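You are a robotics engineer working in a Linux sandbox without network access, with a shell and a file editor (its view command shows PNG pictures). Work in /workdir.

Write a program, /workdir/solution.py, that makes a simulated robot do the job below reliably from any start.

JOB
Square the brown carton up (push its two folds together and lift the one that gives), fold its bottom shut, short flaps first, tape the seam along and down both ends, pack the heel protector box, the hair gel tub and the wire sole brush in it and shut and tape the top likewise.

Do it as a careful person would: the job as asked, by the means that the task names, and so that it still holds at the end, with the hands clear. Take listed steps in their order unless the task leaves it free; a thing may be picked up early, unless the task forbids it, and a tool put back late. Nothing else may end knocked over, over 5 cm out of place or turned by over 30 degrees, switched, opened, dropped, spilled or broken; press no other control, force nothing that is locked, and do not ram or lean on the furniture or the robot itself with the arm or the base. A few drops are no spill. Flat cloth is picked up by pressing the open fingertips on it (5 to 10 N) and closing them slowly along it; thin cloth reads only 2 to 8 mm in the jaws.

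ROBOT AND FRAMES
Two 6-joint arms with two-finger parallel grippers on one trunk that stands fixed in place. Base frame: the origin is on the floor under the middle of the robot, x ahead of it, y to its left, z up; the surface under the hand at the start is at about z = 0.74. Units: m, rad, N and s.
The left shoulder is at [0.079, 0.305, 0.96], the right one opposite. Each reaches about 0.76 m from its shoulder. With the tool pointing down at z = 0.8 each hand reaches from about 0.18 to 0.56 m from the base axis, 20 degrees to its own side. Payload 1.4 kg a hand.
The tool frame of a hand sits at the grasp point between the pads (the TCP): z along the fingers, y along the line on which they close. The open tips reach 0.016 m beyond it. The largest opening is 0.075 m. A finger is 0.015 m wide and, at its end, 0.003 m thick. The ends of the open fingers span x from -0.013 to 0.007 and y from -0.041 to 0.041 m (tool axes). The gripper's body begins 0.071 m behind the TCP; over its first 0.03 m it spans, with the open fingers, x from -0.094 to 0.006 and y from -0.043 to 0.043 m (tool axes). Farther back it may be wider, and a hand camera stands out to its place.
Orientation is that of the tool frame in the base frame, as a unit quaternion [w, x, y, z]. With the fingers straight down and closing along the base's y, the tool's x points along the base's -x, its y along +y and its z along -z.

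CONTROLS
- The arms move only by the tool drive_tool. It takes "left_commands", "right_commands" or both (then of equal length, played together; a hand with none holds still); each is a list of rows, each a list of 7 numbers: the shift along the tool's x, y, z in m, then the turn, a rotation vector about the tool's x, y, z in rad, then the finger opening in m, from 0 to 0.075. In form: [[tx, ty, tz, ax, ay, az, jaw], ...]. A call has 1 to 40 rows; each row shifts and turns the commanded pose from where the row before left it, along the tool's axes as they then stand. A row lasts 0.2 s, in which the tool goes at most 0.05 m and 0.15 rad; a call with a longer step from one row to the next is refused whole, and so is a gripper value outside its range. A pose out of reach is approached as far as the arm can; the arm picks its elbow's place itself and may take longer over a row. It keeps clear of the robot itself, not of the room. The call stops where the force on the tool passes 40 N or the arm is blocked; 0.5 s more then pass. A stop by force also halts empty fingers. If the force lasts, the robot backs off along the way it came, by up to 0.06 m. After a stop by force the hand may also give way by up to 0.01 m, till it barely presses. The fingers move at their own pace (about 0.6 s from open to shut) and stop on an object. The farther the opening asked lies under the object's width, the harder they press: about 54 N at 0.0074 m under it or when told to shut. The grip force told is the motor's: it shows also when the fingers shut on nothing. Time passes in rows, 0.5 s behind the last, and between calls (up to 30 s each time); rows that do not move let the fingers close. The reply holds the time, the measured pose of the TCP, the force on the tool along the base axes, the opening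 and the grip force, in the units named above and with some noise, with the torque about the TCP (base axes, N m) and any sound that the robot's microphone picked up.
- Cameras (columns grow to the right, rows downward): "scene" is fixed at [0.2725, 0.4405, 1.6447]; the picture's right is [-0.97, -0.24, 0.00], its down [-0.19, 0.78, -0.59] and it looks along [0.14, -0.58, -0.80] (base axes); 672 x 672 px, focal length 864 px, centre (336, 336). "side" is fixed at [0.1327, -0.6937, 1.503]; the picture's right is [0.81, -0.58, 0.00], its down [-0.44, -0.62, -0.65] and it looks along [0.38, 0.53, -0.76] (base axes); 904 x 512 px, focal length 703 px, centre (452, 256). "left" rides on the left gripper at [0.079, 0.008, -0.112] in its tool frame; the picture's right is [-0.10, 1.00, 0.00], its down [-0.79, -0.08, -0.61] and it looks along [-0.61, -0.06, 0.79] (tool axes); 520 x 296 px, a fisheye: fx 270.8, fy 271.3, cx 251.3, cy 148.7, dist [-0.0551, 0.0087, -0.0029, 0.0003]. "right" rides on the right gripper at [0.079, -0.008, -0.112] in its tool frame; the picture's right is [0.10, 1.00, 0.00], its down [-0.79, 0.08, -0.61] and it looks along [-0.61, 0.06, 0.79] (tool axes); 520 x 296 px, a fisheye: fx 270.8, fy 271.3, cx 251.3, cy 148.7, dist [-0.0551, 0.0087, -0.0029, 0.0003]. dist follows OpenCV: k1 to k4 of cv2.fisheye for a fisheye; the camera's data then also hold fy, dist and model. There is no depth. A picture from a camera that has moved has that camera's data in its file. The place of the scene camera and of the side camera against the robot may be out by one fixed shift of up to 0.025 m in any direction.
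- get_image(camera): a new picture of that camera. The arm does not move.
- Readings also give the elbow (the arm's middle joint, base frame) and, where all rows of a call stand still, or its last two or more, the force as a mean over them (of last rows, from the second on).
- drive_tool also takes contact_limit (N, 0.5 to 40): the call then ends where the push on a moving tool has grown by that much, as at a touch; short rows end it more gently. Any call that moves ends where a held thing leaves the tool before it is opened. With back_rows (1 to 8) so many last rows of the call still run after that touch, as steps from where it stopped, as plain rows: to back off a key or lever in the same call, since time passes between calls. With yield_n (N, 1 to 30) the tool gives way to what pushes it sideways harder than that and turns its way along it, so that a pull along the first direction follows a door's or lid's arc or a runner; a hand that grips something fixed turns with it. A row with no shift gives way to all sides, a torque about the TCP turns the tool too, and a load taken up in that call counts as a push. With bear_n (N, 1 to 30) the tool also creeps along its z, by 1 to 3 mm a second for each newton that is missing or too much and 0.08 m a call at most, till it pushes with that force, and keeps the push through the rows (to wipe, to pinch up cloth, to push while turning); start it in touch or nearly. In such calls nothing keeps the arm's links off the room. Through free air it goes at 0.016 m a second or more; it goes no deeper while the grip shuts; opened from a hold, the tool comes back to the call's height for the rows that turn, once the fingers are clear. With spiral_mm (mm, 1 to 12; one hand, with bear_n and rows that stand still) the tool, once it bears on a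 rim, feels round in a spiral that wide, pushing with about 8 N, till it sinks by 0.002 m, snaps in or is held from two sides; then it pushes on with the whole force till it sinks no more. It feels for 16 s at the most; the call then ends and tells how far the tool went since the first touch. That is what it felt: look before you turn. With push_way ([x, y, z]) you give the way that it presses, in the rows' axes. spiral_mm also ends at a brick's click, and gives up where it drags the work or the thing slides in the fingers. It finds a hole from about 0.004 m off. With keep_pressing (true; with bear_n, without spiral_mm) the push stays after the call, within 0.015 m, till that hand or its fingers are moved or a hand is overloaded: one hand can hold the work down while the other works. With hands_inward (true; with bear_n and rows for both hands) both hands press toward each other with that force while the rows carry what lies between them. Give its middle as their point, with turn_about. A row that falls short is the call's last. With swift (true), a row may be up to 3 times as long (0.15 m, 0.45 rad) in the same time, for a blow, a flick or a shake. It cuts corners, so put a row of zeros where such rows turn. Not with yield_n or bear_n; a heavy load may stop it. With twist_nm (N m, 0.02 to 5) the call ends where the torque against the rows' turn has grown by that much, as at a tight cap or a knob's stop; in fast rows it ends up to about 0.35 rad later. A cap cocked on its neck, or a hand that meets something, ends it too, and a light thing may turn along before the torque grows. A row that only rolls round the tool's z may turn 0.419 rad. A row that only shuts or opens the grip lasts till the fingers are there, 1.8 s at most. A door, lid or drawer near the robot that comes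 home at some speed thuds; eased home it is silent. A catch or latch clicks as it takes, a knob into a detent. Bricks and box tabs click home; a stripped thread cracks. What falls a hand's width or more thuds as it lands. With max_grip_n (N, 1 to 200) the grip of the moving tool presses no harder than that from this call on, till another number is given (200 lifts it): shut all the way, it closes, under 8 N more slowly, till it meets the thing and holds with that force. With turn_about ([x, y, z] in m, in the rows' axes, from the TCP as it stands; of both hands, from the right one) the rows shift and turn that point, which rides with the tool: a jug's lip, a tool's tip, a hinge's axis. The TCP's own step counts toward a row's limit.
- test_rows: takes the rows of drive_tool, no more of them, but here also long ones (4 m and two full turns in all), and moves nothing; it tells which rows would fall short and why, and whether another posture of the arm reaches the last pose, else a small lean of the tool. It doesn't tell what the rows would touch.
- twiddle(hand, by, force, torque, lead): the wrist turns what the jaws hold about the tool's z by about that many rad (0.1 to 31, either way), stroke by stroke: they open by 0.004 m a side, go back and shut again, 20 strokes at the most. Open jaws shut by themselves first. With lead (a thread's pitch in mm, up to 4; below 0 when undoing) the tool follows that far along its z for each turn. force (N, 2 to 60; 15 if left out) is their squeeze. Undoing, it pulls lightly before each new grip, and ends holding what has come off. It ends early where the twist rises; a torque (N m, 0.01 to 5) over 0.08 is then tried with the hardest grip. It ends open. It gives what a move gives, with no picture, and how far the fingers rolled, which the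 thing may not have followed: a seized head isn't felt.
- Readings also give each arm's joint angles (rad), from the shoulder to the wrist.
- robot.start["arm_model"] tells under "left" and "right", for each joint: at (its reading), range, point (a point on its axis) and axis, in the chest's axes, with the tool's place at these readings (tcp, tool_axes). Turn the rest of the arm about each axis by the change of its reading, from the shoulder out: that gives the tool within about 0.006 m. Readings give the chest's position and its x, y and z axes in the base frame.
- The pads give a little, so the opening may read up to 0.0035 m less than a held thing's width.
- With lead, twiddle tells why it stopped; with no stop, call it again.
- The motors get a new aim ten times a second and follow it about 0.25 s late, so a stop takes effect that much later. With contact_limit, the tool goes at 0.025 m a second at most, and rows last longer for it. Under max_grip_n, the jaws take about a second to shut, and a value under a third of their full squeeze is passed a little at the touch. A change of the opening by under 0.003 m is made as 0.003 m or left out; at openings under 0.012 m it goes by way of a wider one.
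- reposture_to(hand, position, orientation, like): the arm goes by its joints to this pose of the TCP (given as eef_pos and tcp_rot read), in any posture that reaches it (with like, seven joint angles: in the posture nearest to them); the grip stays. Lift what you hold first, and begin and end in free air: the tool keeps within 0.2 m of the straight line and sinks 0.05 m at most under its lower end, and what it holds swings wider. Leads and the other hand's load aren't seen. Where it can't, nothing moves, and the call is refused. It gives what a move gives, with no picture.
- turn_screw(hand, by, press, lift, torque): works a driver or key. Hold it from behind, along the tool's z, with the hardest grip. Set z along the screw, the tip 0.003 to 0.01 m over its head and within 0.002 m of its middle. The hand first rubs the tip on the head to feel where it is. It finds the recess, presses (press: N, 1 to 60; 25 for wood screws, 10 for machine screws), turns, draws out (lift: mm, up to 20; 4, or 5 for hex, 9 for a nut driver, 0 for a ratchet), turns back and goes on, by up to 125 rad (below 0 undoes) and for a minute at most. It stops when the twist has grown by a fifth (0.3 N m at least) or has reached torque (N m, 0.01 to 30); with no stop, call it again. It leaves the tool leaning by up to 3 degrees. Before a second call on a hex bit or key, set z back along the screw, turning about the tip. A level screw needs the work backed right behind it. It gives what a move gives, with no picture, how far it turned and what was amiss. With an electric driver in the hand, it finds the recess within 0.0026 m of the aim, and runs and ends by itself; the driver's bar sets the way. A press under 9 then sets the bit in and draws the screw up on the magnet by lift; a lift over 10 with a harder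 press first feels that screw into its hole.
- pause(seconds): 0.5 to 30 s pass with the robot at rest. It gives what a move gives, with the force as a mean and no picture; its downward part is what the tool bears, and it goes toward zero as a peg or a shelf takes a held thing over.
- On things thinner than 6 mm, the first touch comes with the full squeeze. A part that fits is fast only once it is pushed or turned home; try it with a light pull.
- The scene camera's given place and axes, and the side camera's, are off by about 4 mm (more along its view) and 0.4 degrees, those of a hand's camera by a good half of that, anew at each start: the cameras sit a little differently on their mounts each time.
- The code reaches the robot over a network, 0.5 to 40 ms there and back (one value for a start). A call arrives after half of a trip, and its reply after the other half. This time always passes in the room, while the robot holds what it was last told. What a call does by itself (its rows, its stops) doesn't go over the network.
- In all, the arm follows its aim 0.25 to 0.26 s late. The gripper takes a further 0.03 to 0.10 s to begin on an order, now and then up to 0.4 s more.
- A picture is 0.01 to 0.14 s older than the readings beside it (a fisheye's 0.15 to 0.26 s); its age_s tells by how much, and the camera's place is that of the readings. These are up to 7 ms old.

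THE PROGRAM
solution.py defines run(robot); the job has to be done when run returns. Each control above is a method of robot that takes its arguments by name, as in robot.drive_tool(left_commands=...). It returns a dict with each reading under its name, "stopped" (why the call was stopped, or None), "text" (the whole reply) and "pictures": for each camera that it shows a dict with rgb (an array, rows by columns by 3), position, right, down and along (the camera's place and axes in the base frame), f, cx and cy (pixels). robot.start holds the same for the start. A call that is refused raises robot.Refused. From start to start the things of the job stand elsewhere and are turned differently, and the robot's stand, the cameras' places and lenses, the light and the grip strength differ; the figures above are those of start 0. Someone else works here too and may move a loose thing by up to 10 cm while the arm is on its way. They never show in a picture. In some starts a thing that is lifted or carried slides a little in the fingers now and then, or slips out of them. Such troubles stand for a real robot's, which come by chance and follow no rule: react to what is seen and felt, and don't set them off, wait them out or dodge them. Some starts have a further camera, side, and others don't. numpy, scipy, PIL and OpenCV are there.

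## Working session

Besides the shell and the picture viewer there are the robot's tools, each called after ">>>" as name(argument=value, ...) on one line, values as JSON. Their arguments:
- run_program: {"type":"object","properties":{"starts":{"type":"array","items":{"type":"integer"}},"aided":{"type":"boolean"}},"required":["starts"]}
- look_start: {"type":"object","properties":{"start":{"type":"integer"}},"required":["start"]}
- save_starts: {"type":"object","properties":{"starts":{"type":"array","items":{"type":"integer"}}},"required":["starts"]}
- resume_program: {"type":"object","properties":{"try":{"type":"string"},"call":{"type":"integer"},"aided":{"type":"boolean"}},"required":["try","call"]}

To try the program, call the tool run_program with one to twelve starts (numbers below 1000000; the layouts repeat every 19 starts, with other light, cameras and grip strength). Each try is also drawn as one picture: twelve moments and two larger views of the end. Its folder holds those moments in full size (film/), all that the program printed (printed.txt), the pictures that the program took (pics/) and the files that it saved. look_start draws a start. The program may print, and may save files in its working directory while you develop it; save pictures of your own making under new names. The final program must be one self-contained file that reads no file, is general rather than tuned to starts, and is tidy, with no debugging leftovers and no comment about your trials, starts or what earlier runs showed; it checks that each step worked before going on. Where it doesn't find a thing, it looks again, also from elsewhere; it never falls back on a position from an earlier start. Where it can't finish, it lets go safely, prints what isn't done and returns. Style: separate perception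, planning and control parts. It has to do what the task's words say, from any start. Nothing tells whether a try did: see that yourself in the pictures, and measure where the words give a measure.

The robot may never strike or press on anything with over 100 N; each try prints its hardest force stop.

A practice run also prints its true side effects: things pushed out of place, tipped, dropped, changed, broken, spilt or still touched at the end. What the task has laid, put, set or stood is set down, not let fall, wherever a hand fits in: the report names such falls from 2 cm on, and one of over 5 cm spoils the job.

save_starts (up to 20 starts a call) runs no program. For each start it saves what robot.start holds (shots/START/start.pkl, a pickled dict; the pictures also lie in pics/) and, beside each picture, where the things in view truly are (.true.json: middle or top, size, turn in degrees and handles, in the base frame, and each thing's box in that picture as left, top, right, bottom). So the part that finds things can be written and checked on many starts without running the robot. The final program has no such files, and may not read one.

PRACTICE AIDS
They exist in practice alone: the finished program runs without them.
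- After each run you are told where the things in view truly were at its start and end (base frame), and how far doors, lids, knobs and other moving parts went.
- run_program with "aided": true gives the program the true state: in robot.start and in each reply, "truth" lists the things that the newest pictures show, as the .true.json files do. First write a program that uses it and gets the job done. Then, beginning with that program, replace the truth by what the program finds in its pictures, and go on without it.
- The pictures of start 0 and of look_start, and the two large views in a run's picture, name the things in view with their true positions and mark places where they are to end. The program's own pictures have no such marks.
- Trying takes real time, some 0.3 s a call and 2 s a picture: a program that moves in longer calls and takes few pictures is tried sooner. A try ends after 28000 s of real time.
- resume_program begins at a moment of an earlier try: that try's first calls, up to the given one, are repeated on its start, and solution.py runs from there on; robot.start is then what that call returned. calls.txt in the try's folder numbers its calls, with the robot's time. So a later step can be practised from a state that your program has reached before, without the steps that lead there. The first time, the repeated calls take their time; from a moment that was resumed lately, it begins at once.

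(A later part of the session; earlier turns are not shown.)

>>> resume_program(try="076_start0", call=355, aided=true)

```text
start 0: the program ran to its end; ended at 444 s after 70 calls; force stops 0; side effects: none; picture: runs/080_start0/film.png
truly, at the start (base frame, m): brown carton middle [0.43, -0.27, 0.742], turned -58.0 degrees; heel protector box middle [0.326, 0.103, 0.764], turned -165.0 degrees; brown carton inside top [0.394, -0.292, 0.808], turned -58.0 degrees; hair gel tub middle [0.406, 0.044, 0.766], turned -168.0 degrees; wire sole brush middle [0.383, -0.042, 0.761], turned -171.0 degrees; brown carton front bottom flap middle [0.361, -0.312, 0.742], turned to 0.0 degrees (shut 90.0, open 0.0); brown carton left bottom flap middle [0.346, -0.28, 0.748], turned to 0.0 degrees (shut 90.0, open 0.0); brown carton back bottom flap middle [0.429, -0.423, 0.75], turned to 0.0 degrees (shut 90.0, open 0.0); brown carton left wall middle [0.412, -0.24, 0.748], turned to 2.0 degrees (shut 90.0, open 0.0); brown carton back wall middle [0.498, -0.381, 0.75], turned to 178.0 degrees (shut 90.0, open 0.0); brown carton left top flap middle [0.478, -0.199, 0.748], turned to 0.0 degrees (shut 90.0, open 0.0); brown carton front top flap middle [0.499, -0.227, 0.742], turned to 0.0 degrees (shut 90.0, open 0.0); brown carton back top flap middle [0.567, -0.338, 0.75], turned to 0.0 degrees (shut 90.0, open 0.0); red tape gun middle [0.46, -0.673, 0.769], turned 5.0 degrees; goods board middle [0.366, 0.038, 0.744], turned -168.0 degrees; carton leaflet middle [0.785, -0.317, 0.873], turned -107.0 degrees
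truly, at the end (base frame, m): brown carton middle [0.389, -0.246, 0.854], turned -87.0 degrees; heel protector box middle [0.326, 0.103, 0.764], turned -165.0 degrees; brown carton inside top [0.455, -0.242, 0.896], turned -87.0 degrees; hair gel tub middle [0.406, 0.044, 0.766], turned -168.0 degrees; wire sole brush middle [0.379, -0.013, 0.761], turned -175.0 degrees; brown carton left wall middle [0.45, -0.141, 0.854], turned to 89.8 degrees (shut 90.0, open 0.0); brown carton right wall middle [0.461, -0.344, 0.854], turned to 89.8 degrees (shut 90.0, open 0.0); brown carton right bottom flap middle [0.459, -0.311, 0.898], turned to 89.7 degrees (shut 90.0, open 0.0); brown carton left bottom flap middle [0.452, -0.174, 0.897], turned to 91.4 degrees (shut 90.0, open 0.0); brown carton left top flap middle [0.45, -0.141, 0.777], turned to 1.2 degrees (shut 90.0, open 0.0); brown carton right top flap middle [0.46, -0.344, 0.777], turned to -0.0 degrees (shut 90.0, open 0.0); brown carton front bottom flap middle [0.422, -0.244, 0.902], turned to 90.1 degrees (shut 90.0, open 0.0); brown carton front top flap middle [0.388, -0.246, 0.773], turned to -0.3 degrees (shut 90.0, open 0.0); brown carton back bottom flap middle [0.489, -0.241, 0.902], turned to 89.9 degrees (shut 90.0, open 0.0); brown carton back wall middle [0.522, -0.239, 0.854], turned to 90.2 degrees (shut 90.0, open 0.0); goods board middle [0.366, 0.038, 0.744], turned -168.0 degrees
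truly, parts that move: brown carton front bottom flap turns from 90 (shut) to 0 (open) degrees: 0 at the start, 0 to 90.2 on the way, 90.1 at the end; brown carton left bottom flap turns from 90 (shut) to 0 (open) degrees: 0 at the start, 0 to 91.5 on the way, 91.4 at the end; brown carton back bottom flap turns from 90 (shut) to 0 (open) degrees: 0 at the start, 0 to 90.2 on the way, 89.9 at the end; brown carton left wall turns from 90 (shut) to 0 (open) degrees: 2 at the start, 2 to 89.9 on the way, 89.8 at the end; brown carton back wall turns from 90 (shut) to 0 (open) degrees: 178 at the start, 90.2 to 178 on the way, 90.2 at the end; brown carton left top flap turns from 90 (shut) to 0 (open) degrees: 0 at the start, 0 to 1.2 on the way, 1.2 at the end; brown carton front top flap turns from 90 (shut) to 0 (open) degrees: 0 at the start, -6.6 to 0.7 on the way, -0.3 at the end; brown carton back top flap turns from 90 (shut) to 0 (open) degrees: 0 at the start, 0 to 5 on the way, 3 at the end
resume at [360.7      0.3528  -0.1069   0.8475   0.4322  -0.3756   0.8523] nearest 0.000282842712474686
l n in tool (-31 -0 -95) up in tool (17 98 -5) r n in tool (-67 0 -74) up in tool (37 87 -33) 
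854 (3 -1 -11) (-2 -2 16) | 854 (0 7 -15) (-29 -1 16) | 854 (3 -4 -10) (-4 -2 12) | 862 (9 -4 -9) (23 -0 10) | 854 (1 4 -13) (-30 1 9) | 
l n in tool (31 -0 -95) up in tool (-17 -98 -5) r n in tool (-59 0 -81) up in tool (40 87 -29) 
854 (1 2 -14) (1 1 8) | 854 (-2 9 -13) (-2 6 11) | 856 (1 -6 -9) (4 -1 10) | 872 (10 -4 -10) (32 0 12) | 854 (-2 9 -18) (-3 6 8) | 
l n in tool (87 -0 -50) up in tool (-25 87 -43) r n in tool (91 0 -41) up in tool (-14 -94 -31) 
854 (2 2 -10) (0 0 13) | 854 (1 3 -12) (-0 10 11) | 855 (3 -1 -11) (0 -2 10) | 871 (18 -6 -12) (22 -1 11) | 854 (1 4 -16) (-1 9 13) | 
l n in tool (31 0 -95) up in tool (-73 -64 -24) r n in tool (91 -0 -41) up in tool (-14 -94 -31) 
854 (2 0 -14) (1 -4 9) | 854 (-1 7 -16) (0 8 11) | 854 (1 1 -16) (2 -6 12) | 871 (20 -2 -11) (20 -2 12) | 854 (-2 6 -15) (1 10 10) |
```

```bash
cd /workdir && wc -l src/*.py && cat tools/mk.sh
```

```text
  170 src/a_geom.py
   62 src/b0_camera.py
  115 src/b1_things.py
  146 src/b8_space.py
  374 src/b9_plans.py
  212 src/c_control.py
  293 src/d_steps.py
  210 src/dbg.py
 1582 total
#!/bin/bash
# usage: mk.sh exp/foo.py  -> builds an experiment as solution.py
cd /workdir
cat $(ls src/[a-d]_*.py src/[a-d][0-9]_*.py 2>/dev/null | sort) src/dbg.py "$@" > solution.py
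python3 -m py_compile solution.py
```

```bash
cd /workdir && cat src/a_geom.py src/b0_camera.py src/b1_things.py
```

```text
import math

import cv2
import numpy as np
from scipy import ndimage, optimize
from scipy.spatial.transform import Rotation

# =============================================================================
# Geometry
# =============================================================================

X, Y, Z = np.eye(3)
DEG = math.pi / 180


def vec(*v):
    return np.array(v, float)


def unit(v):
    v = np.asarray(v, float)
    return v / np.linalg.norm(v, axis=-1, keepdims=True)


def wrap(a):
    return (a + math.pi) % (2 * math.pi) - math.pi


def rot(turn):
    """The matrix of a rotation vector, or a stack of them."""
    turn = np.asarray(turn, float)
    if turn.ndim == 1:
        return cv2.Rodrigues(turn)[0]
    return Rotation.from_rotvec(turn.reshape(-1, 3)).as_matrix().reshape(*turn.shape, 3)


def rotvec(R):
    return Rotation.from_matrix(R).as_rotvec()


def pose(p=(0, 0, 0), R=np.eye(3)):
    p = np.asarray(p, float)
    T = np.zeros(np.broadcast_shapes(p.shape[:-1], R.shape[:-2]) + (4, 4))
    T[..., :3, :3], T[..., :3, 3], T[..., 3, 3] = R, p, 1
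    return T


def inverse(T):
    R = np.swapaxes(T[..., :3, :3], -1, -2)
    return pose(-(R @ T[..., :3, 3:])[..., 0], R)


def apply(T, points):
    """Points moved by a pose; a stack of poses gives a stack of results."""
    points = np.asarray(points, float)
    shift = T[..., :3, 3] if points.ndim == 1 else T[..., None, :3, 3]
    return points @ np.swapaxes(T[..., :3, :3], -1, -2) + shift


def shifted(T, shift):
    return pose(T[..., :3, 3] + shift, T[..., :3, :3])


def turn_about(point, turn):
    R = rot(turn)
    return pose(point - R @ point, R)


def blend(A, B, s):
    turn = rotvec(A[:3, :3].T @ B[:3, :3])
    return pose((1 - s) * A[:3, 3] + s * B[:3, 3], A[:3, :3] @ rot(s * turn))


def gap(A, B):
    """Distance and angle between two poses."""
    return (float(np.linalg.norm(A[:3, 3] - B[:3, 3])),
            float(np.linalg.norm(rotvec(A[:3, :3].T @ B[:3, :3]))))


def yaw_of(T):
    return math.atan2(T[1, 0], T[0, 0])


def axes(z, y):
    """Tool axes with the fingers along z, closing along y as nearly as can be."""
    z = unit(z)
    x = unit(np.cross(y, z))
    return np.stack(np.broadcast_arrays(x, np.cross(z, x), z), -1)


def hand(yaw=0.0, pitch=0.0, lean=0.0):
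    """Fingers down, facing yaw; then their tips swung forward (pitch) and to the left (lean)."""
    return rot(Z * yaw) @ rot(X * lean) @ rot(-Y * pitch) @ np.diag([-1.0, 1.0, -1.0])


class Kinematics:
    """Closed-form model of one arm, with the measures that the robot tells."""

    def __init__(self, model, chest):
        used = [0, 1, 3, 4, 5, 6]
        self.at = np.array(model["at"])[used]
        self.limits = np.array(model["range"])[used]
        self.points = np.array(model["point"])[used] + chest
        self.axes = np.array([unit(a) for a in np.array(model["axis"])[used]])
        self.twists = np.zeros((6, 4, 4))
        self.twists[:, :3, :3] = np.cross(np.eye(3), self.axes[:, None])
        self.twists[:, :3, 3] = np.cross(self.points, self.axes)
        self.home = pose(np.array(model["tcp"]) + chest,
                         Rotation.from_matrix(np.array(model["tool_axes"]).T).as_matrix())
        base, shoulder, elbow, wrist, _, roll = self.points
        along = self.home[:3, 2]
        centre = roll + along * ((self.points[4] - roll) @ along)
        self.centre = apply(inverse(self.home), centre)
        self.base = base
        self.shoulder = (np.linalg.norm((shoulder - base)[:2]), shoulder[2])
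        self.links = [np.linalg.norm(b - a) for a, b in ((shoulder, elbow), (elbow, wrist), (wrist, centre))]
        self.signs, self.zero = np.ones(6), np.zeros(6)
        angles = self._angles(self.home)[0]
        for i in range(6):
            moved = self.forward(self.at + 0.05 * np.eye(6)[i])
            self.signs[i] = np.sign(self._angles(moved)[0][i] - angles[i])
        self.zero = self.at - self.signs * angles

    def frames(self, q):
        """The rigid motion of every link away from the posture of the model."""
        turns = (q - self.at)[..., None, None]
        steps = np.eye(4) + np.sin(turns) * self.twists + (1 - np.cos(turns)) * (self.twists @ self.twists)
        for i in range(1, 6):
            steps[..., i, :, :] = steps[..., i - 1, :, :] @ steps[..., i, :, :]
        return steps

    def forward(self, q):
        return self.frames(q)[..., -1, :, :] @ self.home

    def jacobian(self, q, point):
        """Six columns: how a point on the tool shifts (top) and the tool turns (bottom) with each joint."""
        frames = self.frames(q)
        axis = (frames[..., :3, :3] @ self.axes[:, :, None])[..., 0]
        on_axis = (frames[..., :3, :3] @ self.points[:, :, None])[..., 0] + frames[..., :3, 3]
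        return np.swapaxes(np.concatenate([np.cross(axis, point[..., None, :] - on_axis), axis], -1), -1, -2)

    def _angles(self, T):
        """Angles of the links in the arm's plane, and how much stretch is left (m)."""
        centre = apply(T, self.centre) - self.base * vec(1, 1, 0)
        heading = np.arctan2(centre[..., 1], centre[..., 0])
        local = rot(-heading[..., None] * Z) @ T[..., :3, :3]
        x, z = local[..., 0], local[..., 2]
        third = np.arctan2(z[..., 0], z[..., 2]) % (2 * math.pi)
        swing = np.arcsin(np.clip(z[..., 1], -1, 1))
        normal = np.cos(third)[..., None] * X - np.sin(third)[..., None] * Z
        roll = np.arctan2((np.cross(normal, x) * z).sum(-1), (normal * x).sum(-1))
        a, b, c = self.links
        r = np.hypot(centre[..., 0], centre[..., 1]) - self.shoulder[0] - c * np.sin(third)
        h = centre[..., 2] - self.shoulder[1] - c * np.cos(third)
        d = np.hypot(r, h)
        bend = np.arccos(np.clip((d * d - a * a - b * b) / (2 * a * b), -1, 1))
        first = np.arctan2(r, h) - np.arctan2(b * np.sin(bend), a + b * np.cos(bend))
        return np.stack([heading, first, bend, wrap(third - first - bend), swing, roll], -1), a + b - d

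    def joints(self, T):
        return self.zero + self.signs * self._angles(T)[0]

    def slack(self, q):
        """How far (rad) a posture is from the nearest joint limit, or from a straight elbow."""
        return np.minimum(np.minimum(q - self.limits[:, 0], self.limits[:, 1] - q).min(-1), q[..., 2] - 0.3)

    def margin(self, T):
        """The slack at a tool pose; below 0 the pose is out of reach."""
        angles, stretch = self._angles(T)
        return np.minimum(self.slack(self.zero + self.signs * angles), 50 * stretch - 0.1)


# =============================================================================
# Perception
# =============================================================================

class View:
    """One picture with the camera that took it."""

    def __init__(self, picture, name=""):
        self.name = name
        self.rgb = np.ascontiguousarray(picture["rgb"])
        self.height, self.width = self.rgb.shape[:2]
        turn = np.column_stack([picture["right"], picture["down"], picture["along"]])
        self.pose = pose(picture["position"], Rotation.from_matrix(turn).as_matrix())
        self.focal = vec(picture["f"], picture.get("fy", picture["f"]))
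        self.centre = vec(picture["cx"], picture["cy"]) - 0.5
        self.dist = np.array(picture["dist"]) if picture.get("model") == "fisheye" else None

    @property
    def place(self):
        return self.pose[:3, 3]

    def _bent(self, angle):
        a2 = angle * angle
        k = self.dist
        return angle * (1 + a2 * (k[0] + a2 * (k[1] + a2 * (k[2] + a2 * k[3]))))

    def project(self, points):
        p = (np.asarray(points, float) - self.place) @ self.pose[:3, :3]
        if self.dist is None:
            return p[..., :2] / np.maximum(p[..., 2:], 1e-6) * self.focal + self.centre
        r = np.maximum(np.linalg.norm(p[..., :2], axis=-1, keepdims=True), 1e-9)
        angle = np.minimum(np.arctan2(r, p[..., 2:]), 1.7)
        return p[..., :2] / r * self._bent(angle) * self.focal + self.centre

    def rays(self, pixels):
        d = (np.asarray(pixels, float) - self.centre) / self.focal
        if self.dist is None:
            p = np.concatenate([d, np.ones_like(d[..., :1])], -1)
            p /= np.linalg.norm(p, axis=-1, keepdims=True)
        else:
            r = np.maximum(np.linalg.norm(d, axis=-1, keepdims=True), 1e-9)
            angle = r.copy()
            for _ in range(8):
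                angle = angle + (r - self._bent(angle))
            p = np.concatenate([d / r * np.sin(angle), np.cos(angle)], -1)
        return p @ self.pose[:3, :3].T

    def on_level(self, pixels, z):
        """Where the pixels' rays meet the level plane at that height."""
        d = self.rays(pixels)
        return self.place + d * ((z - self.place[2]) / np.minimum(d[..., 2:], -1e-6))

    def inside(self, pixels, border=0):
        return ((pixels[..., 0] >= border) & (pixels[..., 0] <= self.width - 1 - border)
                & (pixels[..., 1] >= border) & (pixels[..., 1] <= self.height - 1 - border))

    def sample(self, image, points):
        """The image's values at a two-dimensional array of points in space."""
        pixels = np.clip(self.project(points), -9, 4000).astype(np.float32)
        return cv2.remap(image, pixels[..., 0], pixels[..., 1], cv2.INTER_LINEAR)


TABLE = 0.74
RIGHT, FAR, LEFT, NEAR = range(4)


class Block:
    """A box that the arms keep clear of."""

    def __init__(self, frame, size):
        self.frame, self.half = frame, np.asarray(size, float) / 2


TABLE_TOP = Block(pose((0.73, 0, TABLE - 0.05)), (1.0, 2.4, 0.1))
TRUNK = [Block(pose((-0.115, 0, 0.58)), (0.6, 1.0, 0.6)), Block(pose((-0.1, 0, 1.2)), (0.2, 0.08, 1.0))]


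class Carton:
    """The carton: origin in its middle, x along the long walls, z from the bottom to the top.

    Sides 0 to 3 face +x, +y, -x and -y. The ends are -1 (bottom) and 1 (top). The skew is how far the short walls
    are from square, and a flap's angle counts inward from the plane of its wall.
    """

    LENGTH, WIDTH, CARD, FLAP = 0.2, 0.13, 0.0036, 0.066
    HINGE = (0.0443, 0.0482)  # from the middle to the flaps of a short and of a long wall

    def __init__(self, frame, skew=0.0, flaps=None):
        self.frame, self.skew = frame, skew
        self.flaps = {end: np.zeros(4) if flaps is None else np.array(flaps[end], float) for end in (-1, 1)}

    def moved(self, frame):
        return Carton(frame, self.skew, self.flaps)

    def folded(self, angles):
        """The same carton with some of the flaps at its +z end, by side, at other angles."""
        other = self.moved(self.frame)
        for side, angle in angles.items():
            other.flaps[1][side] = angle
        return other

    @classmethod
    def lying(cls, x, y, yaw, skew=0.0):
        """The carton on its near wall, whose middle is at x and y, with the +z end to the right of its x."""
        turn = rot(Z * yaw) @ rot(X * math.pi / 2)
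        middle = vec(math.sin(skew), math.cos(skew), 0) * cls.WIDTH / 2 + Y * cls.CARD
        return cls(pose(vec(x, y, TABLE) + turn @ middle, turn), skew)

    def standing(self, x, y, yaw):
        """The same carton stood on its -z end."""
        shut = self.flaps[-1][FAR] > 45 * DEG
        return self.moved(pose((x, y, TABLE + self.HINGE[1] + (self.CARD if shut else self.FLAP)), rot(Z * yaw)))

    def flipped(self):
        """The same carton with the names of its two ends exchanged."""
        flaps = {end: self.flaps[-end][[RIGHT, NEAR, LEFT, FAR]] for end in (-1, 1)}
        return Carton(self.frame @ pose(R=rot(X * math.pi)), -self.skew, flaps)

    def reversed(self):
        """The same carton with the names of its opposite sides exchanged."""
        return Carton(self.frame @ pose(R=rot(Z * math.pi)), self.skew, {end: np.roll(self.flaps[end], 2) for end in (-1, 1)})

    @property
    def foot(self):
        """Of a lying carton: x, y and yaw of the wall that it lies on."""
        return (*self.wall(NEAR)[:2, 3], yaw_of(self.frame))

    def span(self, side):
        return self.LENGTH if side % 2 else self.WIDTH

    def wall(self, side, end=1):
        """A wall's frame: origin in the middle of its inner face, y outward, z toward that end."""
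        sin, cos = math.sin(self.skew), math.cos(self.skew)
        sign = 1 if side < 2 else -1
        middle, out = (vec(sin, cos, 0) * self.WIDTH / 2, Y) if side % 2 else (X * self.LENGTH / 2, vec(cos, -sin, 0))
        return self.frame @ pose(sign * middle, axes(Z * end, sign * out))

    def flap(self, side, end, angle=None):
        """A flap's frame: origin in the middle of its hinge, y outward, z toward its free edge."""
        angle = self.flaps[end][side] if angle is None else angle
        return self.wall(side, end) @ pose(Z * self.HINGE[side % 2], rot(X * angle))

    def panels(self):
        """The walls (side, 0) and the flaps (side, end) as blocks."""
        out = {}
        for side in range(4):
            out[side, 0] = Block(self.wall(side) @ pose(Y * self.CARD / 2),
                                 (self.span(side), self.CARD, 2 * self.HINGE[side % 2]))
            for end in (-1, 1):
                out[side, end] = Block(self.flap(side, end) @ pose((0, self.CARD / 2, self.FLAP / 2)),
                                       (self.span(side) - 0.005, self.CARD, self.FLAP))
        return out


class Gun:
    """The tape gun as it lies on its side: origin in its middle, x to its nose, z up. It tapes toward its -y."""

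    LEVEL, WEIGHT, HEAVY_AT = TABLE + 0.029, 3.6, vec(0.015, 0, 0)
    ROLLER, RADIUS, HANDLE = vec(0.1415, -0.0505, 0), 0.012, 0.022
    BALLS = np.array([(x, -0.0177, 0, 0.015) for x in (-0.145, -0.12, -0.095, -0.07)]
                     + [(0.034 + 0.032 * math.cos(a), 0.008 + 0.032 * math.sin(a), 0, 0.029) for a in np.arange(8) * math.pi / 4]
                     + [(0.1, -0.035, 0, 0.028), (0.135, -0.045, 0, 0.026), (-0.02, -0.01, -0.007, 0.022)])
    # The hand can take it in the first ways where it lies, but can tape with it only in the last.
    CARRYING = np.array([pose((-0.062, -0.0177, 0), hand(0, pitch * DEG)) for pitch in (0, 10, 20, 30)])
    TAPING = pose([(-0.048, -0.0177, -0.002)], rot(-Y * 15 * DEG) @ hand(math.pi))

    @classmethod
    def lying(cls, x, y, yaw):
        return pose((x, y, cls.LEVEL), rot(Z * yaw))

    @staticmethod
    def blocks(frame):
        return [Block(frame @ pose(middle), size) for middle, size in (((-0.09, -0.0177, -0.007), (0.13, 0.024, 0.044)),
                                                                       ((0.034, 0.008, 0), (0.11, 0.11, 0.058)),
                                                                       ((0.11, -0.035, 0), (0.09, 0.056, 0.058)))]
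```

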